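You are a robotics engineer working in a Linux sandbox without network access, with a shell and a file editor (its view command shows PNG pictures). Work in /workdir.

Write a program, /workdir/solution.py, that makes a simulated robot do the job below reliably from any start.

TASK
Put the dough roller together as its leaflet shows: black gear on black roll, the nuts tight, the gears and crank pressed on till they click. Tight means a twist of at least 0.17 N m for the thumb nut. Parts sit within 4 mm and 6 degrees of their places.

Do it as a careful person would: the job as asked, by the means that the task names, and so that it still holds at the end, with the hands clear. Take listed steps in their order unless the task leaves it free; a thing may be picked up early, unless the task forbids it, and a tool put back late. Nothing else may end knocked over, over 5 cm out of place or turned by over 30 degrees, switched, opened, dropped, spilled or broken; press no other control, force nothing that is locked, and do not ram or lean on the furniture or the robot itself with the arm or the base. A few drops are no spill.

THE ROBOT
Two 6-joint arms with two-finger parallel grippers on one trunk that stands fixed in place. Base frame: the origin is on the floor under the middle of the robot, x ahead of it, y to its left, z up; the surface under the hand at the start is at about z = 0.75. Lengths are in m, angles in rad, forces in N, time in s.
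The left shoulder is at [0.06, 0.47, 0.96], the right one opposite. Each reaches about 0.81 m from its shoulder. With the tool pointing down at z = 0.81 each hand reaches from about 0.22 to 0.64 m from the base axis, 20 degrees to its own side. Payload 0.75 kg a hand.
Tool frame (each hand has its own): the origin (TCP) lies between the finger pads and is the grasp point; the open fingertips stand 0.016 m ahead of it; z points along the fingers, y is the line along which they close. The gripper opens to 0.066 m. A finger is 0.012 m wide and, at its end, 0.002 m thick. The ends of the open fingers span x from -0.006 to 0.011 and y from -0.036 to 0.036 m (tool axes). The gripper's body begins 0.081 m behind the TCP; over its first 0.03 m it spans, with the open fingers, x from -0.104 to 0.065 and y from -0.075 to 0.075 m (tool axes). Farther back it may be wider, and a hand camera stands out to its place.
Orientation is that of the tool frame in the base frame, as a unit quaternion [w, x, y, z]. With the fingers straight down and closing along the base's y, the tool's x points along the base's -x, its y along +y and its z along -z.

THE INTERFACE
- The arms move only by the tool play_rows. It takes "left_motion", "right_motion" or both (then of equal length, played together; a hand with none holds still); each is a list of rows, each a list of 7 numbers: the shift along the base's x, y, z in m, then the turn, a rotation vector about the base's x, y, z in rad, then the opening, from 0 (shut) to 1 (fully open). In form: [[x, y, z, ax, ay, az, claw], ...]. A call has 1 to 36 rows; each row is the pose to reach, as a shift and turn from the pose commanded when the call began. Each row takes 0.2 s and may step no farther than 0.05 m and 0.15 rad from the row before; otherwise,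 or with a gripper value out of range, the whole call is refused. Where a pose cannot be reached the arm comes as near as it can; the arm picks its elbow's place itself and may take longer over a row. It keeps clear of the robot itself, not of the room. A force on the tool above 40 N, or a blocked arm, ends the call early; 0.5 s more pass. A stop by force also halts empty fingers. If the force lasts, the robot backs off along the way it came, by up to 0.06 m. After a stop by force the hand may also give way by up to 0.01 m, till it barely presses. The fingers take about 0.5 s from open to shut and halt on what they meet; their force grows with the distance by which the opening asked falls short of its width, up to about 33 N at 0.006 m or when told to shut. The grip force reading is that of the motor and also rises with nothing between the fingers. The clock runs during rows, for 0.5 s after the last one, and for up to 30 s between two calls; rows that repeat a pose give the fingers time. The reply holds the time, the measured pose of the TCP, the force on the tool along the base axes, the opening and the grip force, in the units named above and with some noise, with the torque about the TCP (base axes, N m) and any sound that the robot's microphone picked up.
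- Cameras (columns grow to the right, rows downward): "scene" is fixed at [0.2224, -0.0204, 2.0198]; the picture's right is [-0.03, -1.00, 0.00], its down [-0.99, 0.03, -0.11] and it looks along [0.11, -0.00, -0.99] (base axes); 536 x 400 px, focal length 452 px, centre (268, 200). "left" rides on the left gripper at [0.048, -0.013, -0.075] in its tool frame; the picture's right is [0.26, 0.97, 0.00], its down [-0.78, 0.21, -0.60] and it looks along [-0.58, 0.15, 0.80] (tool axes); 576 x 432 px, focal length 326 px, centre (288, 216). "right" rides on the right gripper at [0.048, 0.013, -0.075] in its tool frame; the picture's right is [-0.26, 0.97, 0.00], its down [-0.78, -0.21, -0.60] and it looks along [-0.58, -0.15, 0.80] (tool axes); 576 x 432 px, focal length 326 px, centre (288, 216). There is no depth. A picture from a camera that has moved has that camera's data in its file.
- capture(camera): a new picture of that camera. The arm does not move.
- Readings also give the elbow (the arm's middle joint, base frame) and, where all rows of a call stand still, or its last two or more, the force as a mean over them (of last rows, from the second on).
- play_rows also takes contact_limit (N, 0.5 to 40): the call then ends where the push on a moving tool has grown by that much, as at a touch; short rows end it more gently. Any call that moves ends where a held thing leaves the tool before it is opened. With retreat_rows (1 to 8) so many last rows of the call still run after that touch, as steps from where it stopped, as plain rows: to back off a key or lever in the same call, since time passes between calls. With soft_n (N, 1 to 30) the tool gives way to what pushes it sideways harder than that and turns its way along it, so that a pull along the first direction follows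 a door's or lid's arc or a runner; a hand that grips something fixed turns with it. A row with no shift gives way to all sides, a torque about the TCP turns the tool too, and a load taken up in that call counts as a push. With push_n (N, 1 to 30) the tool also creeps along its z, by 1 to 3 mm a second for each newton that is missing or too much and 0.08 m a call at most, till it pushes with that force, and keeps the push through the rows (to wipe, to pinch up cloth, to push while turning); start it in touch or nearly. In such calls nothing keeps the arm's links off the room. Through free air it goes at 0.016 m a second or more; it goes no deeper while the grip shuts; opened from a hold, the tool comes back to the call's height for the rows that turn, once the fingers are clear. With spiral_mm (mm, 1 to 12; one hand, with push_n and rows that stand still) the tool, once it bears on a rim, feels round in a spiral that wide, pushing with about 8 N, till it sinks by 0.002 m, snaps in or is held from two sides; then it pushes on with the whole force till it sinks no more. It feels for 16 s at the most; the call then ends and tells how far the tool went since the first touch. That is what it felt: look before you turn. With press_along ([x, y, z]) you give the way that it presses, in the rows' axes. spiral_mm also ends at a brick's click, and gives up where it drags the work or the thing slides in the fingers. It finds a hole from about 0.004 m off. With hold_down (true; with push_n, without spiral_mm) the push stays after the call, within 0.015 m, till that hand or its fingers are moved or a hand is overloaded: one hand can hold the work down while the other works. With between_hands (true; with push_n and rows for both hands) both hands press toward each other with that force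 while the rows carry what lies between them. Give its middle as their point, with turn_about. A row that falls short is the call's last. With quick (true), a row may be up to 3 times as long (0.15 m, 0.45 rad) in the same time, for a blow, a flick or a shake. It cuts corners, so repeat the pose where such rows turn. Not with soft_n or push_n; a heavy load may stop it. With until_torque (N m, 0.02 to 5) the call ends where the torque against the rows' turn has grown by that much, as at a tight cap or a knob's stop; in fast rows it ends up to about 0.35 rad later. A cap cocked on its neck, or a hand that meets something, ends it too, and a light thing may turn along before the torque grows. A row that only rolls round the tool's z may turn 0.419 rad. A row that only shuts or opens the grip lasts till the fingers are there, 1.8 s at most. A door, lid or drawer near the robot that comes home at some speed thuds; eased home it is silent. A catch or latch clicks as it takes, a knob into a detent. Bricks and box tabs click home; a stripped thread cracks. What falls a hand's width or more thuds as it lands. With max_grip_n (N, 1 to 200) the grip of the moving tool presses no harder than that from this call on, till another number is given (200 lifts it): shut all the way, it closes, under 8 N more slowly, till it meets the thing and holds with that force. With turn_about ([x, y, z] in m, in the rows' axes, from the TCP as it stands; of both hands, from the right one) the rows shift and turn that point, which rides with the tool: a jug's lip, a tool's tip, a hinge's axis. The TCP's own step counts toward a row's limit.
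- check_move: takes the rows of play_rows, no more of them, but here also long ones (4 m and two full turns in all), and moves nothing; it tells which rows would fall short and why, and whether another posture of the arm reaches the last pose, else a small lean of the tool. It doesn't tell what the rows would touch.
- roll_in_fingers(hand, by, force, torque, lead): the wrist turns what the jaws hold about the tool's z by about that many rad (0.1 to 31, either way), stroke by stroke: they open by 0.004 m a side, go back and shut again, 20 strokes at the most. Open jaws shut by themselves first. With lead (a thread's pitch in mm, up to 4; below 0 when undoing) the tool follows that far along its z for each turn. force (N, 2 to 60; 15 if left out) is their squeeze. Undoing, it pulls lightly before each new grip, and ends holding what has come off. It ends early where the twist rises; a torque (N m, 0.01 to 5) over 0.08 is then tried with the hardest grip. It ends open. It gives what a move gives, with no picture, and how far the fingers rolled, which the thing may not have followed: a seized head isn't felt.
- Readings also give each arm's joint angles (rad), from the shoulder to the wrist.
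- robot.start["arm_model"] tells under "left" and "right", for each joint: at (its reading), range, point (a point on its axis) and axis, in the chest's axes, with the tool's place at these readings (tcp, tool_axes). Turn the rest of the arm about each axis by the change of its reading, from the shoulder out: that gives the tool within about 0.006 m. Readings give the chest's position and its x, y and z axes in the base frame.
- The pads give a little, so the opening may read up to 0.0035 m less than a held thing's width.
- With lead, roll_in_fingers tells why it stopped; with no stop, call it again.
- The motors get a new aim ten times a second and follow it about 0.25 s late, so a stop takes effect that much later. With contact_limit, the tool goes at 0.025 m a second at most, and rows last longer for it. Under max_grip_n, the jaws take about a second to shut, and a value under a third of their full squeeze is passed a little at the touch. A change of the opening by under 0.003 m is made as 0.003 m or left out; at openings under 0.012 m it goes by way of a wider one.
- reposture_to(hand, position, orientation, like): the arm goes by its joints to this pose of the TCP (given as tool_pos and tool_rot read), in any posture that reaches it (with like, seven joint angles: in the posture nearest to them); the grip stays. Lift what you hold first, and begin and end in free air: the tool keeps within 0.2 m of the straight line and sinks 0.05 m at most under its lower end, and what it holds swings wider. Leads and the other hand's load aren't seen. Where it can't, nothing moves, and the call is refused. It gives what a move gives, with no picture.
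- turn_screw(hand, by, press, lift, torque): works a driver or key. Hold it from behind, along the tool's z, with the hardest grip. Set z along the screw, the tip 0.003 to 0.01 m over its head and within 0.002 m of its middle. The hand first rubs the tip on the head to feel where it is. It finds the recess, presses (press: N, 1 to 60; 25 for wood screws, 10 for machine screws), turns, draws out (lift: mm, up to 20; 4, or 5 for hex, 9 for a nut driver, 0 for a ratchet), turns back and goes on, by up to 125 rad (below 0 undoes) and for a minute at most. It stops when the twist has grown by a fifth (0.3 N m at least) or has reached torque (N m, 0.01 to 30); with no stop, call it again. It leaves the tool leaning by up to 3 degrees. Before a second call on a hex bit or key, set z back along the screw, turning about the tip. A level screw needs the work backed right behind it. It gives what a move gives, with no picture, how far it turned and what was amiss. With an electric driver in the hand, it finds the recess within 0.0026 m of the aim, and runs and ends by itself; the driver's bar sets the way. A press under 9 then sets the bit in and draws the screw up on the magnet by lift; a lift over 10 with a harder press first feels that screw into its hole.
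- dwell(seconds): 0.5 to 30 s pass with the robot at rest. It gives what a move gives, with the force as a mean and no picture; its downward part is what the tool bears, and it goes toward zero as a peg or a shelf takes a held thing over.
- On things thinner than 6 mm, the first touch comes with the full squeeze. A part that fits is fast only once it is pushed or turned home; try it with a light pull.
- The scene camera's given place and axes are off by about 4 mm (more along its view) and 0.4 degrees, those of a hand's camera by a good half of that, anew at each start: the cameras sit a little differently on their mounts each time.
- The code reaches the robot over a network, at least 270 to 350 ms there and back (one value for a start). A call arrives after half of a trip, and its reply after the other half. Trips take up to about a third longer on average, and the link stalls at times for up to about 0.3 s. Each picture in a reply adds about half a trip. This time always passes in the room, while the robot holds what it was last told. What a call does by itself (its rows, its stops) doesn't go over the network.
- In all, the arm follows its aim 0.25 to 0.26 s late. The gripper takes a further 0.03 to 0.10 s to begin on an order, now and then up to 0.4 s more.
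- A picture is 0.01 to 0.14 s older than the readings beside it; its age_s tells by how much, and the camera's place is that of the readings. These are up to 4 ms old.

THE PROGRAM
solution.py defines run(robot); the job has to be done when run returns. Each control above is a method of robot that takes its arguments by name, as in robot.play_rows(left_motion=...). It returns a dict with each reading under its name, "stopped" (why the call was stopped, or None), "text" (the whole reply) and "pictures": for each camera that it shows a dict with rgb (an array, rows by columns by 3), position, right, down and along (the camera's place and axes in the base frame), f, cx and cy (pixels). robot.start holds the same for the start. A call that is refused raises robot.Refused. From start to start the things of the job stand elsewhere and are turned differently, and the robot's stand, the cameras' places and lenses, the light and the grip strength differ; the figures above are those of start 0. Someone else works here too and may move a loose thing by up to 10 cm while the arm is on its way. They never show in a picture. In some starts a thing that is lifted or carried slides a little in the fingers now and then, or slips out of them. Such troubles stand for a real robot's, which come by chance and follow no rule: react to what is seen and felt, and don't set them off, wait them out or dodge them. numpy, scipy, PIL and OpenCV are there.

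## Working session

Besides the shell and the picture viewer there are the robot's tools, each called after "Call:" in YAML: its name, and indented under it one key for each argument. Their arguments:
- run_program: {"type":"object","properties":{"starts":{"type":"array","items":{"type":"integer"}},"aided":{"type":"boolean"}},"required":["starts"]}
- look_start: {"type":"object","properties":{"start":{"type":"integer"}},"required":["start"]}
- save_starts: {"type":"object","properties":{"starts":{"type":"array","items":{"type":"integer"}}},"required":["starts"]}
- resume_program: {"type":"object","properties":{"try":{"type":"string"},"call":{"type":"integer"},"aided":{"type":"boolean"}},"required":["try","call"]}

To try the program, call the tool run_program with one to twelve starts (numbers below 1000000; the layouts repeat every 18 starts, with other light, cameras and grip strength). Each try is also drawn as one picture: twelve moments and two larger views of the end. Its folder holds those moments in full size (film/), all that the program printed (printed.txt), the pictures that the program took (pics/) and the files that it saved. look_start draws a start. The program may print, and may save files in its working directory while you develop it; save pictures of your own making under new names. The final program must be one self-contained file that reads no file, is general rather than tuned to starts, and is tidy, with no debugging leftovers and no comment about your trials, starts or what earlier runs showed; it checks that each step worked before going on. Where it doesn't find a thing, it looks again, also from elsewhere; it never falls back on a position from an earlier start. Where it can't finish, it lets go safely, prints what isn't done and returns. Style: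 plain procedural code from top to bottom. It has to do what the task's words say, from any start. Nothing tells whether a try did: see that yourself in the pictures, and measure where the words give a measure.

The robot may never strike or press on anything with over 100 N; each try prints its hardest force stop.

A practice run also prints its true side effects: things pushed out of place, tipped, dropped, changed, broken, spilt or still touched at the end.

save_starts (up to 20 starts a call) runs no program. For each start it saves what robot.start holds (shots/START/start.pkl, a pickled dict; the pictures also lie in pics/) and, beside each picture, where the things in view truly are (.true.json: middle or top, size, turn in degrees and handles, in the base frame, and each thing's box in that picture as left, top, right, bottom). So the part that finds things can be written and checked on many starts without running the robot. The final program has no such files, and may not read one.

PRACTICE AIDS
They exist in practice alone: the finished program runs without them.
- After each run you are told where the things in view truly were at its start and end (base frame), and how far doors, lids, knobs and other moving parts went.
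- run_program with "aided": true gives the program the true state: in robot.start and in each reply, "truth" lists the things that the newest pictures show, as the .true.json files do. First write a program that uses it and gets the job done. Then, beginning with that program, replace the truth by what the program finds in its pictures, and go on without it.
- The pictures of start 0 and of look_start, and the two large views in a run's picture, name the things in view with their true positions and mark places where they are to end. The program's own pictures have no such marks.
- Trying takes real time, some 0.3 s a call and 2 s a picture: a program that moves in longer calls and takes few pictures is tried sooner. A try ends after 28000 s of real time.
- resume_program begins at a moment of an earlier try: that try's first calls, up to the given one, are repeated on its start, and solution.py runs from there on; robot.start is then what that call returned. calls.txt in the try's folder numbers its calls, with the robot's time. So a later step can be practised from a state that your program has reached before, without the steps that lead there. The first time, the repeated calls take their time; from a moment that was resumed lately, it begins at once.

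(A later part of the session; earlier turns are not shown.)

```bash
cd /workdir && cat src/10_geom.py src/20_parts.py src/30_kinematics.py
```

```text
import numpy as np
import cv2
from scipy.spatial import cKDTree
from scipy.spatial.transform import Rotation

MM = 0.001
EX, EY, EZ = np.eye(3)


# ---------------------------------------------------------------- poses (4 x 4 matrices)

def turn(vector):
    return cv2.Rodrigues(np.array(vector, float))[0]


def turn_vector(R):
    return Rotation.from_matrix(R).as_rotvec()


def pose(p=(0, 0, 0), R=np.eye(3)):
    T = np.eye(4)
    T[:3, :3], T[:3, 3] = R, p
    return T


def inv(T):
    return pose(-T[:3, :3].T @ T[:3, 3], T[:3, :3].T)


def apply(T, points):
    return np.asarray(points) @ T[:3, :3].T + T[:3, 3]


def shifted(T, shift):
    return pose(T[:3, 3] + shift, T[:3, :3])


def nudged(T, step, about=None):
    """T shifted by step[:3] and turned by step[3:] (base axes) about a point, by default its origin."""
    about = T[:3, 3] if about is None else about
    R = turn(step[3:])
    return pose(about + step[:3] + R @ (T[:3, 3] - about), R @ T[:3, :3])


def difference(A, B):
    """The step that nudges B into A."""
    return np.r_[A[:3, 3] - B[:3, 3], turn_vector(A[:3, :3] @ B[:3, :3].T)]


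def norm(v):
    return np.linalg.norm(v, axis=-1)


def unit(v):
    v = np.asarray(v, float)
    return v / np.maximum(norm(v), 1e-12)[..., None]


# ---------------------------------------------------------------- shapes: unions of convex solids, drawn in mm

def prism(axis, outline, start, end, end_outline=None):
    """A convex outline, given in the two other coordinates, drawn out along an axis."""
    ends = (outline, start), (outline if end_outline is None else end_outline, end)
    return np.array([np.insert(np.array(o, float), axis, level, axis=1) for o, level in ends]) * MM


def box(x0, x1, y0, y1, z0, z1):
    return prism(2, [(x0, y0), (x1, y0), (x1, y1), (x0, y1)], z0, z1)


def circle(radius, centre=(0, 0), sides=24):
    a = (np.arange(sides) + 0.5) * 2 * np.pi / sides
    return np.c_[np.cos(a), np.sin(a)] * radius * (1 + (np.pi / sides) ** 2 / 3) + centre


def rod(axis, radius, start, end, centre=(0, 0), end_radius=None, sides=24):
    return prism(axis, circle(radius, centre, sides), start, end, circle(end_radius or radius, centre, sides))


def sheet(x0, x1, a, b, thickness):
    """A flat sheet along x whose middle line runs from a to b (y, z)."""
    a, b = np.array(a, float), np.array(b, float)
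    n = unit([a[1] - b[1], b[0] - a[0]]) * thickness / 2
    return prism(0, [a - n, b - n, b + n, a + n], x0, x1)


def mirrored(solids, *axes):
    for axis in axes:
        solids = solids + [s * (1 - 2 * np.eye(3)[axis]) for s in solids]
    return solids


def faces_of(solid):
    """Outward planes (normal, offset) of a solid: its sides, then its two ends."""
    A, B = solid
    normals = np.cross(np.roll(A, -1, 0) - A + np.roll(B, -1, 0) - B, B - A)
    ends = [np.cross(E - E.mean(0), np.roll(E, -1, 0) - E.mean(0)).sum(0) for E in solid]
    normals, points = unit(np.vstack([normals * 1e6, np.array(ends) * 1e6])), np.vstack([A, A[0], B[0]])
    normals *= np.sign(np.sum(normals * (points - solid.mean((0, 1))), 1))[:, None]
    return np.c_[normals, np.sum(normals * points, 1)]


def depth_outside(shape, points):
    """About how far points (in the shape's own axes) lie outside it; negative inside."""
    heights = points @ shape['planes'][:, :3].T - shape['planes'][:, 3]
    return np.maximum.reduceat(heights, shape['starts'], axis=1).min(1)


def make_shape(solids, spacing, holes=(), colours='steel'):
    """Planes, visible edge samples and surface samples of a union of solids.

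    holes are (axis, radius, level, centre, facing): round openings that only show as outlines."""
    faces = [faces_of(s) for s in solids]
    colours = [colours] * len(solids) if isinstance(colours, str) else colours
    shape = dict(solids=solids, planes=np.vstack(faces), starts=np.cumsum([0] + [len(f) for f in faces[:-1]]))
    edges, skin = [], []
    for index, (solid, planes) in enumerate(zip(solids, faces)):
        n, corners = solid.shape[1], solid.reshape(-1, 3)
        for i in range(n):
            j = (i + 1) % n
            for a, b, f, g in ((i, j, i, n), (n + i, n + j, i, n + 1), (j, n + j, i, j)):
                length = norm(corners[b] - corners[a]) / (spacing * MM)
                count = int(length + (i * 0.618) % 1)
                for t in (np.arange(count) + 0.5) / max(count, 1):
                    edges.append(np.r_[corners[a] + t * (corners[b] - corners[a]), unit(corners[b] - corners[a]),
                                       planes[f, :3], planes[g, :3], index, a, b, t])
            skin += [np.r_[p, planes[i, :3], index] for p in spread(corners[[i, j, n + j, n + i]], spacing)]
        for end in (0, 1):
            skin += [np.r_[p, planes[n + end, :3], index] for p in spread(solid[end], spacing)]
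    edges, skin = np.array(edges), np.array(skin)
    u = edges[:, 6:9]
    v = np.cross(edges[:, 3:6], u)
    around = [edges[:, :3] + 0.3 * MM * (np.cos(a) * u + np.sin(a) * v) for a in (np.arange(24) + 0.3) * np.pi / 12]
    filled = np.sum([depth_outside(shape, p) < 0 for p in around], 0)
    smooth = np.sum(edges[:, 6:9] * edges[:, 9:12], 1) > 0.85
    keep = np.where(smooth, filled <= 12, (filled != 12) & (filled < 23))
    edges = np.c_[edges, np.where(smooth, 0, np.where(filled < 12, 1, 2))][keep]
    for axis, radius, level, centre, facing in holes:
        rim = rod(axis, radius, level, level, centre, sides=max(10, int(9 * radius / spacing)))[0]
        for p, t in zip(rim, unit(np.roll(rim, -1, 0) - np.roll(rim, 1, 0))):
            edges = np.vstack([edges, np.r_[p, t, np.tile(np.eye(3)[axis] * facing, 2), -1, 0, 0, 0, 1]])
    skin = skin[depth_outside(shape, skin[:, :3] + 0.2 * MM * skin[:, 3:6]) > 0]
    corners = np.vstack([s.reshape(-1, 3) for s in solids])
    shape.update(edge=edges[:, :3], tangent=edges[:, 3:6], sides=edges[:, 6:12].reshape(-1, 2, 3), kind=edges[:, 16],
                 source=edges[:, 12:16], skin=skin[:, :3], normal=skin[:, 3:6], corners=corners,
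                 colour=np.array(colours)[skin[:, 6].astype(int)], middle=(corners.min(0) + corners.max(0)) / 2)
    shape['radius'] = norm(corners - shape['middle']).max()
    return shape


def spread(polygon, spacing):
    """Evenly spread points in a convex polygon."""
    a, b, c = polygon[0], polygon[1:-1], polygon[2:]
    areas = np.cumsum(norm(np.cross(b - a, c - a))) / 2
    count = int(areas[-1] / (1.5 * spacing * MM) ** 2 + (polygon.sum() * 7919) % 1)
    k = np.arange(count) + 0.5
    share = k / max(count, 1) * areas[-1]
    which = np.searchsorted(areas, share)
    before = np.r_[0, areas][which]
    r, s = np.sqrt((k * 0.618034) % 1)[:, None], ((share - before) / (areas[which] - before + 1e-15))[:, None]
    return a + r * ((1 - s) * b[which] + s * c[which] - a)


def hidden(shape, points, eye):
    """Whether the shape stands between each point and the eye (all in the shape's own axes)."""
    normals = shape['planes'][:, :3].T.astype(np.float32)
    rays = (eye - points).astype(np.float32) @ normals
    room = shape['planes'][:, 3].astype(np.float32) - 0.2 * MM - points.astype(np.float32) @ normals
    t = room / np.where(np.abs(rays) < 1e-9, 1e-9, rays)
    enter = np.maximum.reduceat(np.where(rays < -1e-9, t, 0), shape['starts'], axis=1)
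    leave = np.minimum.reduceat(np.where(rays >= -1e-9, t, 1), shape['starts'], axis=1)
    return (np.maximum(enter, 0) < np.minimum(leave, 1)).any(1)


def visible_edges(shape, eye):
    """Indices of the edge samples seen from the eye, and which of them lie on an outline."""
    facing = np.einsum('nkj,nj->nk', shape['sides'], unit(eye - shape['edge'])) > 0
    outline = (facing[:, 0] != facing[:, 1]) & (shape['kind'] < 2)
    index = np.flatnonzero(outline | ((shape['kind'] > 0) & facing.any(1)))
    index = index[~hidden(shape, shape['edge'][index], eye)]
    return index, outline[index]


# ---------------------------------------------------------------- what the things look like
# All parts are drawn in the frame's axes: x along the rolls toward the gears, y toward the idler roll, z up.

TABLE_Z = 0.75
BOARD_Z = 0.758
KINDS = {}
TABLE = dict(near=0.2, right=-0.56, depth=0.8, length=1.2)


def define(name, solids, colours, spacing, holes=(), rests=(EZ,), tilts=(), yaw_step=10, round_about=None, twofold=False):
    """rests: which way is up when the thing lies still; tilts: by how many degrees it may lean from there."""
    KINDS[name] = dict(make_shape(solids, spacing, holes, colours), name=name, rests=unit(rests), tilts=tilts,
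                       yaw_step=yaw_step, round_about=round_about, twofold=twofold, probes={},
                       tint=colours if isinstance(colours, str) else colours[0])


def define_frame():
    teal = [box(-125, 125, -75, 75, 0.5, 11.5), box(116.2, 119.3, -30, 30, 12, 18),
            prism(0, [(-35, 12), (35, 12), (35, 19), (32.4, 26), (-32.4, 26), (-35, 19)], 86.7, 111)]
    teal += mirrored([box(62.2, 78, -55, 55, 12, 66), box(49, 52.6, -50, 50, 12, 16)], 0)
    teal += mirrored([box(-40, 40, 63.4, 67, 12, 15), box(-108, -78, 34, 39, 12, 24)], 1)
    teal += mirrored([prism(0, [(30.2, 66), (55, 66), (55, 92), (31.9, 92), (30.2, 90.3)], 62.2, 78),
                      box(56, 62.2, 40.2, 52.1, 56.4, 86), box(49.3, 56, 43.7, 48.5, 56.4, 60.5),
                      prism(0, [(40.2, 56.4), (43.7, 56.4), (43.7, 85), (41.7, 88), (40.2, 88)], 49.3, 56),
                      prism(0, [(52.1, 56.4), (48.5, 56.4), (48.5, 85), (50.6, 88), (52.1, 88)], 49.3, 56)], 0, 1)
    studs = mirrored([rod(2, 3, 92, 113.7, (70.1, 44.1), sides=12)], 0, 1)
    define('frame', teal + studs, ['teal'] * len(teal) + ['steel'] * 4, 3.5, yaw_step=4)


def define_parts():
    ring = np.array([(47, -58.8), (47, 58.8), (43.8, 62), (-43.8, 62), (-47, 58.8), (-47, -58.8), (-43.8, -62), (43.8, -62)])
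    inner = ring * (45.6 / 47, 60.6 / 62)
    walls = [prism(2, [ring[i - 1], ring[i], inner[i], inner[i - 1]], 1.4, 18) for i in range(8)]
    define('tray', [prism(2, ring, 0, 1.4)] + walls, 'steel', 3, tilts=(8, 16), yaw_step=6, twofold=True)

    lugs = [prism(0, [(-10.1, 13), (10.1, 13), (10.1, 24.7), (8.8, 26), (-8.8, 26), (-10.1, 24.7)], -11.5, 11.5)]
    lugs += mirrored([prism(0, [(21, 13), (29.6, 13), (29.6, 26), (22.3, 26), (21, 24.7)], -11.5, 11.5)], 1)
    define('block', [box(-11.5, 11.5, -29.6, 29.6, 0, 13)] + lugs + mirrored([box(8.6, 11.5, 29.6, 35, 0, 26)], 0, 1),
           'yellow', 1.5, rests=(EZ, EX, -EZ), tilts=(13, 26), twofold=True)

    for name, colour, end in (('drive roll', 'steel', 137.5), ('idler roll', 'black', 109.5)):
        define(name, [rod(0, 15, -56, 56), rod(0, 5, -81.7, end - 1.3), rod(0, 7.3, 84.5, 87), rod(0, 5, end - 1.3, end, end_radius=3.7),
                      rod(0, 5, -81.7, -83, end_radius=3.7)], [colour] + ['steel'] * 4, 2.5, tilts=(8,), yaw_step=4, round_about=EX)

    define('bar', [box(-8, 8, -55, 55, 0, 8), box(-6, 6, -20, 20, 8, 20)], 'teal', 1.5, rests=(EZ, EX, -EZ), tilts=(10, 20),
           holes=[(2, 3.5, z, (0, y), facing) for y in (-44.1, 44.1) for z, facing in ((0, -1), (8, 1))], yaw_step=7.5, twofold=True)

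    define('nut', [rod(2, 11.9, 5, 17, sides=8), rod(2, 8, 0, 5)], 'black', 1, holes=[(2, 3.3, 17, (0, 0), 1), (2, 3.3, 0, (0, 0), -1)],
           rests=(EZ, EX, -EZ), tilts=(20, 40), yaw_step=15, round_about=EZ)

    for colour in ('white', 'black'):
        define(colour + ' gear', [rod(0, 16.8, 0, 12), rod(0, 9, 12, 24)], colour, 1.2, rests=(EZ, EX, -EX), tilts=(20,),
               holes=[(0, 5.2, 24, (0, 0), 1), (0, 5.2, 0, (0, 0), -1)], round_about=EX)

    cover = [box(-15.7, 15.7, -39, 39, 94, 96.5), box(-9, 11, -5.7, 5.7, 96.5, 113), box(13.2, 15.7, -36.5, -23.3, 0, 94),
             box(13.2, 15.7, -8.2, 36.5, 0, 94), box(13.2, 15.7, -23.3, -8.2, 79.5, 94)]
    define('cover', cover + mirrored([box(-15.7, 15.7, 36.5, 39, 0, 94)], 1), 'red', 2.5, rests=(EZ, EX, -EX, EY, -EY), tilts=(12,))

    define('crank', [rod(0, 9.6, 10.5, 54, (0, -52)), rod(0, 9.9, 0, 20.5), box(5, 9.5, -7, 7, -58, 0)], ['black', 'steel', 'steel'], 1.5,
           holes=[(0, 5.2, 20.5, (0, 0), 1), (0, 5.2, 0, (0, 0), -1)], rests=(EY, -EY), tilts=(12, 24))

    plate = [box(-55, 55, -1.9, 1.9, 0, 28.6)]
    define('guard', plate + [box(-50, 50, -1.9, 1.9, 28.6, 52), box(-50, 50, -1.9, 26, 52, 56)], 'yellow', 2.5,
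           rests=((0, -52, 24), EY, -EZ, EZ), tilts=(12, 24))

    slope = [(-25.2, 42.7), (31.3, 72.2)]
    rails = mirrored([prism(0, slope + [(31.3, 86.4), (-25.2, 56.9)], 50.2, 52.7)], 0)
    define('chute', plate + [box(-50, 50, -1.8, 1.8, 28.6, 56.5), prism(0, slope + [(31.3, 75.2), (-25.2, 45.7)], -50.2, 50.2)] + rails,
           'steel', 2.5, rests=((0, -72.2, 29.5), (0, 42.7, 23.4), (0, 29.5, -56.5), EZ), tilts=(12, 24))


def define_surroundings():
    racks = [box(x - 9, x + 9, y0, y1, 8, 31.6) for x in (-46.3, 45.7) for y0, y1 in ((10.7, 32.7), (37.7, 117.7), (122.7, 145.2))]
    racks += [box(x - 5.1, x + 5.1, y0, y1, 8, top) for x in (-97.2, 44.5) for y0, y1, top in
              ((-144.3, -131.5, 33.6), (-131.5, -119.7, 23.5), (-119.7, -69.5, 33.6), (-69.5, -57.7, 23.5), (-57.7, -44.9, 33.6))]
    define('rack board', [box(-118.6, 118.6, -159, 159, 0, 8)] + racks, 'wood', 4, yaw_step=2)
    cradles = [box(x, x + 12, y, y + 4, 8, 20) for x in (69, 129) for y in (-27, 13)]
    define('gear board', [box(-169.2, 169.2, -164.1, 164.1, 0, 8)] + cradles, 'wood', 5, yaw_step=2)
    define('leaflet', [prism(0, [(0, 0), (175, 0), (151, 264.5)], -211.7, 211.7)], 'white', 8, yaw_step=2)


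def define_fingers():
    def section(x0, x1, y0, y1):
        return [(x0, y0), (x1, y0), (x1, y1), (x0, y1)]
    tip, waist, root = section(-1.7, 8.1, 0, 1.64), section(-20.9, 16.9, 5.4, 24.3), section(-32, 28, 6, 30)
    define('finger', [prism(2, waist, -30, 16.6, tip), prism(2, root, -58, -30, waist)], 'black', 1.5)


define_frame()
define_parts()
define_surroundings()
define_fingers()


# ---------------------------------------------------------------- the arms' geometry

LOW = np.array([-3.054, -1.815, 0.196, -3.054, -1.832, -3.054])
HIGH = np.array([3.054, 1.2217, 3.106, 3.054, 2.199, 3.054])
LINKS = np.array([[0, 0, 0], [0.0595, 0, 0.3], [0, 0, 0.2], [0, 0, 0.1], [0, 0, 0.1048], [0, 0, 0.095]])
# Spread of what is calibrated: joint offsets, bending under load, play in the gears, and the tool's seat.
CALIBRATION_SPREAD = np.r_[[0.03] * 6, 0.003, 0.003, 0.005, 0.02, 0.02, 0.02, [0.005] * 6, [0.0007] * 3, [0.004] * 3]
ARMS = {}


def turns(axis, angles):
    """Turns about one of the coordinate axes, for an array of angles."""
    R = np.zeros(np.shape(angles) + (3, 3))
    i, j = (axis + 1) % 3, (axis + 2) % 3
    R[..., axis, axis] = 1
    R[..., i, i] = R[..., j, j] = np.cos(angles)
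    R[..., j, i] = np.sin(angles)
    R[..., i, j] = -R[..., j, i]
    return R


def poses(p, R):
    T = np.zeros(np.broadcast_shapes(np.shape(p)[:-1], np.shape(R)[:-2]) + (4, 4))
    T[..., :3, :3], T[..., :3, 3], T[..., 3, 3] = R, p, 1
    return T


def chain(arm, q):
    """The flange pose and the joints' places and axes, for joint angles of any array shape."""
    p, R, places, axes = np.zeros(q.shape[:-1] + (3,)) + arm['shoulder'], np.eye(3), [], []
    for j, axis in enumerate((2, 1, 1, 2, 1, 2)):
        sign = arm['side'] if axis == 2 else 1
        R = R @ turns(axis, sign * q[..., j])
        places.append(p)
        axes.append(sign * R[..., axis])
        p = p + R @ LINKS[j]
    return poses(p, R), np.stack(places, -2), np.stack(axes, -2)


def gravity_load(arm, q):
    """The torque that the arm's weight puts on each joint."""
    T, P, A = chain(arm, q)
    masses = ((0.8, 0.35 * P[..., 1, :] + 0.65 * P[..., 2, :]), (0.3, P[..., 2:4, :].mean(-2)), (0.4, P[..., 3:5, :].mean(-2)),
              (0.1, P[..., 4:6, :].mean(-2)), (0.6, T[..., :3, :] @ (-0.01, 0, -0.11, 1)))
    load = np.zeros(q.shape)
    for last, (mass, centre) in enumerate(masses, 1):
        load += (np.arange(6) <= last) * np.sum(A * np.cross(centre[..., None, :] - P, -9.81 * mass * EZ), -1)
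    return load


def joint_error(arm, q):
    """True joint angles less their readings."""
    x, load = arm['calibration'], gravity_load(arm, q)
    return x[:6] + x[6:12] * load + x[12:18] * np.tanh(load / 0.05)


def tool_seat(arm):
    return pose(arm['calibration'][18:21], turn(arm['calibration'][21:]))


def tool_pose(arm, q):
    """Where the tool truly is at these joint readings."""
    return chain(arm, q + joint_error(arm, q))[0] @ tool_seat(arm)


def postures(arm, tools):
    """Joint readings for tool poses, with the wrist bent either way: (n, 2, 6); NaN where out of reach."""
    T = np.reshape(tools, (-1, 4, 4)) @ inv(tool_seat(arm))
    wrist = T[:, :3, 3] - 0.1998 * T[:, :3, 2] - arm['shoulder']
    upper, fore, kink = np.hypot(0.0595, 0.3), 0.3, np.arctan2(0.0595, 0.3)
    cosine = (norm(wrist) ** 2 - upper ** 2 - fore ** 2) / (2 * upper * fore)
    bend = np.arccos(np.clip(cosine, -1, 1))
    yaw = np.arctan2(wrist[:, 1], wrist[:, 0])
    lift = np.arctan2(norm(wrist[:, :2]), wrist[:, 2]) - np.arctan2(fore * np.sin(bend), upper + fore * np.cos(bend)) - kink
    M = np.swapaxes(turns(2, yaw) @ turns(1, lift + bend + kink), 1, 2) @ T[:, :3, :3]
    s = arm['side']
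    q = np.stack([np.c_[s * yaw, lift, bend + kink, s * np.arctan2(k * M[:, 1, 2], k * M[:, 0, 2]),
                        k * np.arccos(np.clip(M[:, 2, 2], -1, 1)), s * np.arctan2(k * M[:, 2, 1], -k * M[:, 2, 0])] for k in (1, -1)], 1)
    q = q - joint_error(arm, q - joint_error(arm, q))
    q[(cosine > 0.995)[:, None] | np.any((q < LOW + 0.05) | (q > HIGH - (0.05, 0.012, 0.05, 0.05, 0.05, 0.05)), -1)] = np.nan
    return q


def jacobian(arm, q, point):
    """How a point that rides on the tool shifts and turns with each joint."""
    _, P, A = chain(arm, q)
    return np.c_[np.cross(A, point - P), A].T


def joints_at(arm, q, flange, spreads):
    """Joint readings, which come rounded, sharpened by the reading of the flange's pose."""
    T = chain(arm, q)[0]
    J = jacobian(arm, q, T[:3, 3]) / spreads[1:, None]
    return q + np.linalg.solve(J.T @ J + np.eye(6) / spreads[0] ** 2, J.T @ (difference(flange, T) / spreads[1:]))


def camera_as_given(picture):
    u, _, v = np.linalg.svd(np.array([picture['right'], picture['down'], picture['along']]).T)
    return pose(picture['position'], u @ v)


def take_readings(reply):
    for hand, arm in ARMS.items():
        w, x, y, z = reply[hand + '_tool_rot']
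        flange = pose(reply[hand + '_tool_pos'], Rotation.from_quat([x, y, z, w]).as_matrix())
        q = np.delete(reply[hand + '_joint angles'], 2)
        arm.update(q=joints_at(arm, q, flange, np.array([5e-4] + [5e-5] * 3 + [1e-3] * 3)), width=reply[hand + '_gripper_width'])


def set_up_arms(start):
    for hand, s in (('left', -1), ('right', 1)):
        u, _, v = np.linalg.svd([[-0.2565 * s, -0.7754, -0.577], [0.9665, -0.2055 * s, -0.1533 * s], [0, -0.597, 0.8022]])
        ARMS[hand] = dict(hand=hand, side=s, shoulder=np.array([0.06, -0.47 * s, 0.96]), calibration=np.zeros(24),
                          mount=pose((0.0476, 0.0128 * s, -0.0745), u @ v), held=None, aim=None, claw=1.0, trim=np.zeros((2, 6)))
    take_readings(start)
    for hand, arm in ARMS.items():
        arm['given mount'] = inv(chain(arm, arm['q'])[0]) @ camera_as_given(start['pictures'][hand])
```

```bash
cd /workdir && cat src/40_vision.py src/45_calibration.py
```

```text
# ---------------------------------------------------------------- pictures

THINGS = []
CASTS = {}
SCENE_CALIBRATION = np.zeros(6)
DIRECTIONS = unit([(np.cos(2.39996 * k) * np.sqrt(1 - z * z), np.sin(2.39996 * k) * np.sqrt(1 - z * z), z)
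                   for k, z in enumerate(np.linspace(-0.995, 0.995, 200))])


def project(view, points):
    """Pixels and depths of points in the base frame."""
    P = (points - view['T'][:3, 3]) @ view['T'][:3, :3]
    return P[..., :2] / np.maximum(P[..., 2:], 1e-3) * view['f'] + view['centre'], P[..., 2]


def pixels(image, uv):
    uv = np.asarray(uv, np.float32)
    grid = uv if uv.ndim == 3 else uv[None]
    return cv2.remap(image, grid, None, cv2.INTER_LINEAR).reshape(uv.shape[:-1] + image.shape[2:])


def in_sight(view, points):
    """Whether points lie in the part of the picture that the robot itself leaves free."""
    uv, depth = project(view, points)
    ij = np.clip(uv + 0.5, 0, np.array(view['free'].shape[::-1]) - 1).astype(int)
    return (view['free'][ij[..., 1], ij[..., 0]] > 0) & (depth > 0.02)


def finger_poses(tool, width):
    """The second finger is the mirror image of the first."""
    return [tool @ np.diag([1, s, 1, 1]) @ pose((0, width / 2, 0)) for s in (1, -1)]


def paint_over(view, image, points, margin):
    """Blanks the convex outline of some points."""
    uv, depth = project(view, points)
    if np.sum(depth > 0.004) > 2:
        hull = cv2.convexHull(np.clip(uv[depth > 0.004], -5000, 5000).round().astype(np.int32))
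        cv2.fillConvexPoly(image, hull, 0)
        cv2.polylines(image, [hull], True, 0, 2 * margin + 1)


def place_view(view):
    """Works out the camera's true pose and which pixels the robot itself leaves free."""
    arm = view['arm']
    view['free'] = np.pad(np.full(view['size'] - 6, 255, np.uint8), 3)
    if arm:
        tool, finger = tool_pose(arm, view['joints'][arm['hand']]), KINDS['finger']
        view['T'] = tool @ arm['mount']
        for T in finger_poses(tool, view['width']):
            for solid in range(2):
                paint_over(view, view['free'], apply(T, finger['edge'][finger['source'][:, 0] == solid]), 3)
    else:
        view['T'] = nudged(view['given'], SCENE_CALIBRATION)
    for other in ARMS.values():
        if other is not arm:
            q = view['joints'][other['hand']]
            centres, radii = arm_balls(other, q + joint_error(other, q))
            for (u, v), depth, radius in zip(*project(view, centres), radii):
                if depth > radius + 0.02 and abs(u) + abs(v) < 5000:
                    cv2.circle(view['free'], (int(u), int(v)), int(1.1 * view['f'] * radius / depth), 0, -1)


def make_view(camera, picture):
    """A picture with its colour cast taken out, and where it was taken from."""
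    arm = ARMS.get(camera)
    view = dict(arm=arm, f=picture['f'], centre=np.array([picture['cx'], picture['cy']]) - 0.5, given=camera_as_given(picture),
                size=np.array(picture['rgb'].shape[:2]), spread=(1.5 * MM, 0.0015))
    if arm:
        arm['q'] = joints_at(arm, arm['q'], view['given'] @ inv(arm['given mount']), np.array([3e-3] + [5e-5] * 3 + [2e-4] * 3))
        view.update(width=arm['width'], spread=(0.7 * MM, 0.003))
    view['joints'] = {hand: ARMS[hand]['q'] for hand in ARMS}
    place_view(view)
    rgb = picture['rgb'].astype(np.float32) + 8
    logs = np.log(cv2.blur(rgb, (4, 4))[::4, ::4][view['free'][::4, ::4] > 0])
    tints, cast = logs - logs.mean(1, keepdims=True), CASTS.get(camera, np.zeros(3))
    for window in (0.12, 0.07) if camera in CASTS else (0.25, 0.12, 0.07):
        grey = (norm(tints - cast) < window) & (logs.mean(1) > 4.2)
        cast = np.median(tints[grey], 0) if grey.sum() > 200 else cast
    CASTS.setdefault(camera, cast)
    view['image'] = np.clip(cv2.GaussianBlur(np.sqrt(rgb / np.exp(cast)) * 15, (0, 0), 0.7) + 0.5, 0, 255).astype(np.uint8)
    view['level'] = np.exp(np.percentile(logs.mean(1), 65))
    return view


def arm_balls(arm, q):
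    """Balls that roughly fill the arm and its gripper."""
    T, P, _ = chain(arm, q)
    shares = np.linspace(0, 1, 7)[:, None]
    links = [P[..., None, a, :] * (1 - shares) + P[..., None, b, :] * shares for a, b in ((1, 2), (2, 4))]
    hand = np.array([(0, 0, -0.15, 1), (0, 0.045, -0.09, 1), (0, -0.045, -0.09, 1), (0.04, 0, -0.09, 1), (-0.065, 0, -0.125, 1),
                     (0, 0.03, -0.04, 1), (0, -0.03, -0.04, 1), (0, 0, -0.01, 1)])
    return np.concatenate(links + [hand @ np.swapaxes(T[..., :3, :], -1, -2)], -2), np.r_[[0.055] * 7, [0.045] * 12, [0.04] * 3]


def colour_share(view, samples, colour):
    """How far (0 to 1) samples of the picture show this colour."""
    def ramp(x, none, full):
        return np.clip((x - none) / (full - none), 0, 1)

    def hue_near(middle, width):
        return ramp(np.abs((hue - middle + 180) % 360 - 180), 1.4 * width, 0.7 * width)
    rgb = np.maximum((samples.astype(np.float32).reshape(-1, 1, 3) / 15) ** 2 - 5, 1) / np.float32(view['level'])
    hue, saturation, value = np.moveaxis(cv2.cvtColor(rgb, cv2.COLOR_RGB2HSV).reshape(samples.shape), -1, 0)
    if colour == 'teal':
        return hue_near(168, 25) * ramp(saturation, 0.1, 0.25)
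    if colour == 'red':
        return hue_near(2, 14) * ramp(saturation, 0.35, 0.5)
    if colour == 'yellow':
        return hue_near(44, 14) * ramp(saturation, 0.55, 0.72)
    if colour == 'wood':
        return hue_near(33, 14) * ramp(saturation, 0.15, 0.3) * ramp(saturation, 0.75, 0.6)
    if colour == 'black':
        return ramp(value, 0.7, 0.4) * ramp(saturation, 0.45, 0.3)
    if colour == 'white':
        return ramp(value, 0.9, 1.3) * ramp(saturation, 0.3, 0.18)
    return ramp(saturation, 0.3, 0.15)


def edge_strength(slope):
    return slope ** 2 / (slope ** 2 + 2.5 ** 2)


def unblocked(view, points, others):
    """Whether the camera has a free sight of each point, past the robot and past other things."""
    free, eye = in_sight(view, points), view['T'][:3, 3]
    for thing in others:
        back, shape = inv(thing['T']), thing['shape']
        rays, towards = unit(points - eye), apply(thing['T'], shape['middle']) - eye
        near = free & (norm(np.cross(rays, towards)) < shape['radius'])
        if near.any():
            free[near] = ~hidden(shape, apply(back, points[near]), apply(back, eye))
    return free


# ---------------------------------------------------------------- searching a picture for a shape

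def evenly(index, count):
    return index[np.linspace(0, len(index) - 1, count).astype(int)] if len(index) else np.zeros(count, int)


def colour_probes(shape, eye, edges, margin):
    """Points that should show the shape's main colour, and points just beside its outline that should not."""
    skin = np.flatnonzero((shape['colour'] == shape['tint']) & (np.sum(shape['normal'] * unit(eye - shape['skin']), 1) > 0.25))
    skin = shape['skin'][evenly(skin, 120)]
    edges = evenly(edges, 80)
    across = unit(np.cross(shape['tangent'][edges], eye - shape['edge'][edges])) * margin
    beside = np.vstack([shape['edge'][edges] + across, shape['edge'][edges] - across])
    far = beside + unit(beside - eye) * 2 * shape['radius']
    return skin[evenly(np.flatnonzero(~hidden(shape, skin, eye)), 40)], beside[evenly(np.flatnonzero(~hidden(shape, far, eye)), 30)]


def probes(shape, direction):
    """What to look for from one of the set directions: 90 edge points, their ways, 40 points inside and 30 outside."""
    if direction not in shape['probes']:
        eye = shape['middle'] + DIRECTIONS[direction] * max(0.3, 3 * shape['radius'])
        index, outline = visible_edges(shape, eye)
        ways = unit(np.cross(shape['tangent'][index], DIRECTIONS[direction]))
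        shares = np.cumsum((1 + outline) * norm(np.cross(shape['tangent'][index], DIRECTIONS[direction]))
                           / np.sqrt(np.sum(np.abs(ways @ ways.T) > 0.85, 1) + 5))
        edges = index[np.searchsorted(shares, (np.arange(90) + 0.5) / 90 * shares[-1])]
        inside, outside = colour_probes(shape, eye, index[outline], max(3 * MM, 0.12 * shape['radius']))
        shape['probes'][direction] = np.vstack([shape['edge'][edges], inside, outside,
                                                shape['edge'][edges] + MM * shape['tangent'][edges]]).astype(np.float32)
    return shape['probes'][direction]


def evidence_maps(view, near, size, colour):
    """The picture as the virtual camera near sees it: eight maps of edges by their direction, and one of the colour."""
    grid = np.stack(np.meshgrid(np.arange(size), np.arange(size)), -1)
    rays = np.dstack([(grid - near['centre']) / near['f'], np.ones((size, size))])
    uv = project(view, apply(near['T'], rays))[0]
    shrink = view['f'] / near['f']
    image = pixels(cv2.GaussianBlur(view['image'], (0, 0), 0.3 * shrink) if shrink > 1.5 else view['image'], uv).astype(np.float32)
    free = cv2.erode(pixels(view['free'], uv), np.ones((3, 3))) > 200
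    dx, dy = cv2.Sobel(image, -1, 1, 0) / 8, cv2.Sobel(image, -1, 0, 1) / 8
    xx, xy, yy = (dx * dx).mean(2), (dx * dy).mean(2), (dy * dy).mean(2)
    strength, angle = edge_strength(np.sqrt(np.hypot(xx - yy, 2 * xy))) * free, np.arctan2(2 * xy, xx - yy)
    maps = []
    for k in range(8):
        edges = cv2.GaussianBlur(cv2.dilate(strength * np.maximum(-np.cos(angle - k * np.pi / 4), 0) ** 2, np.ones((2, 2)), anchor=(0, 0)), (0, 0), 0.9)
        edges = cv2.blur(edges, (2, 2))
        maps.append(edges - 0.7 * cv2.blur(edges, (15, 15)) + 0.1 * ~free)
    maps.append(np.where(free, cv2.GaussianBlur(colour_share(view, image, colour), (0, 0), 0.8), 0.5))
    return np.array(maps, np.float32)


def scan(view, shape, guesses, reach, count):
    """The best of many guessed poses, each tried at all shifts across the line of sight up to reach: [(score, pose)]."""
    eye = view['T'][:3, 3]
    middles = guesses[:, :3, :] @ np.r_[shape['middle'], 1]
    along, distance = unit(middles.mean(0) - eye), norm(middles - eye).min()
    across = unit(np.cross(view['T'][:3, 1], along))
    pixel = max(distance / view['f'], shape['radius'] / (28 if shape['radius'] < 0.1 else 60))
    shift = int(reach / pixel) + 1
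    half = int(1.3 * shape['radius'] / pixel) + 4
    near = dict(T=pose(eye, np.c_[across, np.cross(along, across), along]), f=distance / pixel, centre=np.full(2, half + shift))
    maps = evidence_maps(view, near, 2 * (half + shift) + 1, shape['tint'])
    windows = np.lib.stride_tricks.sliding_window_view(maps, (2 * shift + 1,) * 2, (1, 2))
    weight = 0.3 if shape['tint'] in ('steel', 'white') else 0.6
    weights = np.r_[[1 / 90] * 90, [weight / 40] * 40, [-weight / 30] * 30].astype(np.float32)
    directions = np.argmax(np.einsum('nji,nj->ni', guesses[:, :3, :3], eye - middles) @ DIRECTIONS.T, 1)
    found = []
    for direction in np.unique(directions):
        batch = guesses[directions == direction]
        uv = project(near, probes(shape, direction) @ np.swapaxes(batch[:, :3, :3], 1, 2) + batch[:, None, :3, 3])[0]
        ways = uv[:, 160:] - uv[:, :90]
        channels = np.c_[np.round(np.arctan2(ways[..., 1], ways[..., 0]) / (np.pi / 8)).astype(int) % 8, np.full((len(batch), 70), 8)]
        corners = np.clip(np.round(uv[:, :160]).astype(int) - shift, 0, 2 * half)
        for T, channel, corner in zip(batch, channels, corners):
            scores = weights @ windows[channel, corner[:, 1], corner[:, 0]].reshape(160, -1)
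            found.append((scores.max(), T, np.array(divmod(scores.argmax(), 2 * shift + 1))[::-1] - shift))
    best = []
    for score, T, offset in sorted(found, key=lambda f: -f[0])[:40 * count]:
        T = nudged(T, np.r_[0, 0, 0, np.cross(along, unit(near['T'][:3, :3] @ np.r_[offset / near['f'], 1]))], eye)
        if len(best) < count and all(mismatch(shape, T, other) > 4 * pixel for _, other in best):
            best.append((score, T))
    return best


def aligned(shape, T, like):
    """Of the poses that look the same as T, the one nearest to like."""
    if shape['round_about'] is not None:
        a, b = like[:3, :3] @ shape['round_about'], T[:3, :3] @ shape['round_about']
        axis = np.cross(a, b)
        return pose(T[:3, 3], turn(unit(axis + 1e-9 * like[:3, 1]) * np.arctan2(norm(axis), a @ b)) @ like[:3, :3])
    if shape['twofold'] and np.sum(T[:3, :2] * like[:3, :2]) < 0:
        return T @ np.diag([-1, -1, 1, 1])
    return T


def mismatch(shape, T, other):
    """How far the shape's corners lie apart between two poses, at the most."""
    return norm(apply(aligned(shape, T, other), shape['corners']) - apply(other, shape['corners'])).max()


# ---------------------------------------------------------------- fitting a shape's edges to pictures

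def edges_in_view(view, shape, T, others):
    eye = apply(inv(T), view['T'][:3, 3])
    index, outline = visible_edges(shape, eye)
    keep = unblocked(view, apply(T, shape['edge'][index]), others)
    keep &= norm(np.cross(shape['tangent'][index], unit(eye - shape['edge'][index]))) > 0.25
    index, outline = index[keep], outline[keep]
    gap = np.median(norm(np.diff(project(view, apply(T, shape['edge'][index]))[0], axis=0))) if len(index) > 1 else 3
    pick = evenly(np.arange(len(index)), min(len(index), 500, int(len(index) * gap / 3) + 1)) if len(index) else []
    return index[pick], outline[pick]


def edge_matches(view, shape, T, index, reach):
    """For each edge sample: the three strongest edges across it (offset, weight), and how it moves with the pose."""
    points = apply(T, shape['edge'][index])
    uv, depth = project(view, points)
    along = unit(project(view, points + shape['tangent'][index] @ T[:3, :3].T * 1e-4)[0] - uv)
    across = along[:, ::-1] * (-1, 1)
    steps = np.arange(-reach - 1, reach + 1.1, 0.5)
    grid = uv[:, None] + across[:, None] * steps[:, None]
    profile = sum(pixels(view['image'], grid + k * along[:, None]).astype(np.float32) for k in (-1.5, 0, 1.5)) / 3
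    slope = np.sqrt(np.mean((profile[:, 2:] - profile[:, :-2]) ** 2, 2)) * (pixels(view['free'], grid[:, 1:-1]) > 0)
    before, here, after = slope[:, :-2], slope[:, 1:-1], slope[:, 2:]
    weights = np.where((here > before) & (here >= after), edge_strength(here) * (0.3 + 0.7 * here / (here.max(1, keepdims=True) + 1e-6)), 0)
    offsets = steps[2:-2] + np.clip(0.25 * (before - after) / np.minimum(before - 2 * here + after, -1e-6), -0.5, 0.5)
    best = np.argsort(-weights, 1)[:, :3]
    push = np.c_[across, -np.sum(across * (uv - view['centre']), 1) / view['f']] * (view['f'] / depth[:, None]) @ view['T'][:3, :3].T
    return np.take_along_axis(offsets, best, 1), np.take_along_axis(weights, best, 1), np.c_[push, np.cross(points - T[:3, 3], push)]


def lever(pivot, point):
    """Turns a nudge about the pivot into the same nudge about the point."""
    L = np.eye(6)
    L[:3, 3:] = np.cross(point - pivot, np.eye(3))
    return L


def camera_doubt(view, point, scale=1):
    """Covariance of a pose at this point that comes from the doubt about the camera's own pose."""
    L = lever(view['T'][:3, 3], point)
    return L @ np.diag(np.repeat(view['spread'], 3) ** 2) @ L.T * scale ** 2


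def belief(spreads, R=np.eye(3)):
    """The information matrix of a pose with these spreads (three shifts, three turns) along the axes R."""
    A = np.kron(np.eye(2), R)
    return A @ np.diag(np.array(spreads, float) ** -2) @ A.T


def fit(views, shape, T, prior, reaches=(6, 4, 3, 2), others=(), doubt=1, expected=None):
    """Refines a pose on the edges in some views. Each view may see it a little shifted, as its camera's pose is not exact."""
    expected = T if expected is None else expected
    seen, n = [T] * len(views), len(views)
    links = [np.linalg.inv(camera_doubt(view, T[:3, 3], doubt)) for view in views]
    for step, reach in enumerate(reaches):
        if step % 2 == 0:
            samples = [edges_in_view(view, shape, S, others)[0] for view, S in zip(views, seen)]
        matches = [edge_matches(view, shape, S, index, reach) if len(index) > 4 else None for view, S, index in zip(views, seen, samples)]
        base, pull = np.zeros((n + 1, 6, n + 1, 6)), np.zeros((n + 1, 6))
        base[n, :, n], pull[n] = prior + sum(links), prior @ difference(expected, T)
        for k, link in enumerate(links):
            base[k, :, k], base[k, :, n], base[n, :, k] = link, -link, -link
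            pull[k] = link @ difference(T, seen[k])
            pull[n] -= pull[k]
        x = np.zeros((n + 1, 6))
        for width in np.maximum(reach * np.array([0.6, 0.45, 0.3, 0.25]), 0.7):
            H, g, informations = base.copy(), pull.copy(), np.zeros((n, 6, 6))
            for k, match in enumerate(matches):
                if match:
                    offsets, weights, J = match
                    shares = weights * np.exp(-0.5 * ((offsets - (J @ x[k])[:, None]) / width) ** 2)
                    shares *= 0.4 / (shares.sum(1, keepdims=True) + 0.3)
                    informations[k] = J.T * shares.sum(1) @ J
                    H[k, :, k] += informations[k]
                    g[k] += J.T @ np.sum(shares * offsets, 1)
            x = np.linalg.solve(H.reshape(6 * n + 6, -1), g.ravel()).reshape(-1, 6)
        T, seen = nudged(T, x[n]), [nudged(S, move) for S, move in zip(seen, x)]
    hits = [np.max(m[1] * np.exp(-0.5 * (m[0] - (m[2] @ move)[:, None]) ** 2), 1) if m else np.zeros(0) for m, move in zip(matches, x)]
    return dict(T=T, seen=seen, informations=informations, counts=np.array([len(h) for h in hits]),
                edges=np.array([h.mean() if len(h) else 0 for h in hits]))


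def colour_fit(view, shape, T, others):
    """How much of the shape's colour lies inside its outline, and how much beside it."""
    eye = apply(inv(T), view['T'][:3, 3])
    index, outline = visible_edges(shape, eye)
    shares = []
    for points in colour_probes(shape, eye, index[outline], 3.5 * norm(eye) / view['f']):
        points = apply(T, points)
        points = points[unblocked(view, points, others)]
        shares.append(colour_share(view, pixels(view['image'], project(view, points)[0]), shape['tint']).mean() if len(points) > 3 else 0.5)
    return shares


# ---------------------------------------------------------------- calibration

LYING_FLAT = [0.05, 0.05, 0.3 * MM, 0.0005, 0.0005, 0.3]


def find_mount(arm, views):
    """Finds where the camera sits on its gripper, from the outline of the fingers in the mean of some pictures."""
    tips = make_shape(mirrored([KINDS['finger']['solids'][0] + EY * views[0]['width'] / 2], 1), 1)
    image = np.mean([view['image'] for view in views], 0, np.float32)
    view = dict(views[0], image=image, T=arm['mount'], free=np.full(views[0]['size'], 255, np.uint8), spread=(1e-5, 1e-4))
    view['free'][260:] = view['free'][:, :4] = view['free'][:, -4:] = 0
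    index, outline = edges_in_view(view, tips, np.eye(4), ())
    index = index[outline & (tips['edge'][index, 2] > -0.028)]
    edge, eye = tips['edge'][index], arm['mount'][:3, 3]
    outward = unit(np.cross(tips['tangent'][index], eye - edge)) * 0.7 * MM
    outward *= np.sign(np.sum(outward * tips['sides'][index].sum(1), 1))[:, None]
    shifts = (np.indices((13, 9, 13)).reshape(3, -1).T - (6, 4, 6)) * 1.2 * MM
    outside, inside = (pixels(image.mean(2), project(view, edge + s * outward + shifts[:, None])[0]) for s in (1, -1))
    contrast = np.mean(np.clip(outside - inside, -30, 30) * (inside > 0), 1)
    found = fit([view], tips, pose(shifts[contrast.argmax()]), belief([0.003] * 3 + [0.003] * 3), (6, 4, 3, 2))
    arm['mount'] = inv(found['T']) @ arm['mount']
    for view in views:
        place_view(view)


def sightings_of(thing, views, found, least=0.3):
    return [dict(thing=thing, view=view, in_camera=inv(view['T']) @ seen, information=information)
            for view, seen, information, edges, count in zip(views, found['seen'], found['informations'], found['edges'], found['counts'])
            if edges > least and count > 25]


def calibrate(sightings, views):
    """Adjusts both arms' errors, the scene camera and the landmarks' poses till all sightings agree."""
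    landmarks = list({id(s['thing']): s['thing'] for s in sightings}.values())
    slots = {id(thing): 54 + 6 * k for k, thing in enumerate(landmarks)}
    for tolerance in (1e5, 1e3, 100, 20, 10, 10):
        spreads = np.r_[CALIBRATION_SPREAD, CALIBRATION_SPREAD, 0.004, 0.004, 0.008, [0.007] * 3, LYING_FLAT * len(landmarks)]
        levels = [np.r_[0, 0, t['T'][2, 3] - TABLE_Z, np.cross(EZ, t['T'][:3, 2])] for t in landmarks]
        H = np.diag(spreads ** -2)
        g = -H @ np.concatenate([ARMS['left']['calibration'], ARMS['right']['calibration'], SCENE_CALIBRATION] + levels)
        for s in sightings:
            view, arm, J = s['view'], s['view']['arm'], np.zeros((6, len(g)))
            if arm:
                q = view['joints'][arm['hand']]
                tool, load = tool_pose(arm, q), gravity_load(arm, q)
                seen = tool @ arm['mount'] @ s['in_camera']
                by_joint, first = jacobian(arm, q + joint_error(arm, q), seen[:3, 3]), 12 + 12 * arm['side']
                J[:, first:first + 24] = np.c_[by_joint, by_joint * load, by_joint * np.tanh(load / 0.05),
                                               lever(tool[:3, 3], seen[:3, 3]) @ np.kron(np.eye(2), tool[:3, :3])]
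            else:
                seen = nudged(view['given'], SCENE_CALIBRATION) @ s['in_camera']
                J[:, 48:54] = lever(view['T'][:3, 3], seen[:3, 3])
            J[:, slots[id(s['thing'])] + np.arange(6)] = -np.eye(6)
            gap = difference(s['thing']['T'], seen)
            W = s['information'] @ np.linalg.inv(np.eye(6) + camera_doubt(view, seen[:3, 3]) @ s['information'])
            s['misfit'] = gap @ W @ gap
            W /= 1 + s['misfit'] / tolerance
            H += J.T @ W @ J
            g += J.T @ W @ gap
        x = np.linalg.solve(H, g)
        ARMS['left']['calibration'] += x[:24]
        ARMS['right']['calibration'] += x[24:48]
        SCENE_CALIBRATION[:] += x[48:54]
        for thing in landmarks:
            thing['T'] = nudged(thing['T'], x[slots[id(thing)]:][:6])
    for view in views:
        place_view(view)


def sight_frame(frame, view):
    """Finds the frame in a picture whose camera's pose is only roughly known."""
    eye, middle = view['T'][:3, 3], apply(frame['T'], frame['shape']['middle'])
    guesses = np.array([nudged(frame['T'], np.r_[(middle - eye) * farther, unit(middle - eye) * roll], middle)
                        for roll in np.linspace(-0.15, 0.15, 9) for farther in (-0.08, -0.04, 0, 0.04, 0.08)])
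    fits = [fit([view], frame['shape'], T, belief([0.02] * 3 + [0.06] * 3), (9, 7, 5, 4, 3, 2))
            for _, T in scan(view, frame['shape'], guesses, 0.08, 3)]
    return sightings_of(frame, [view], max(fits, key=lambda found: found['edges'][0]))
```

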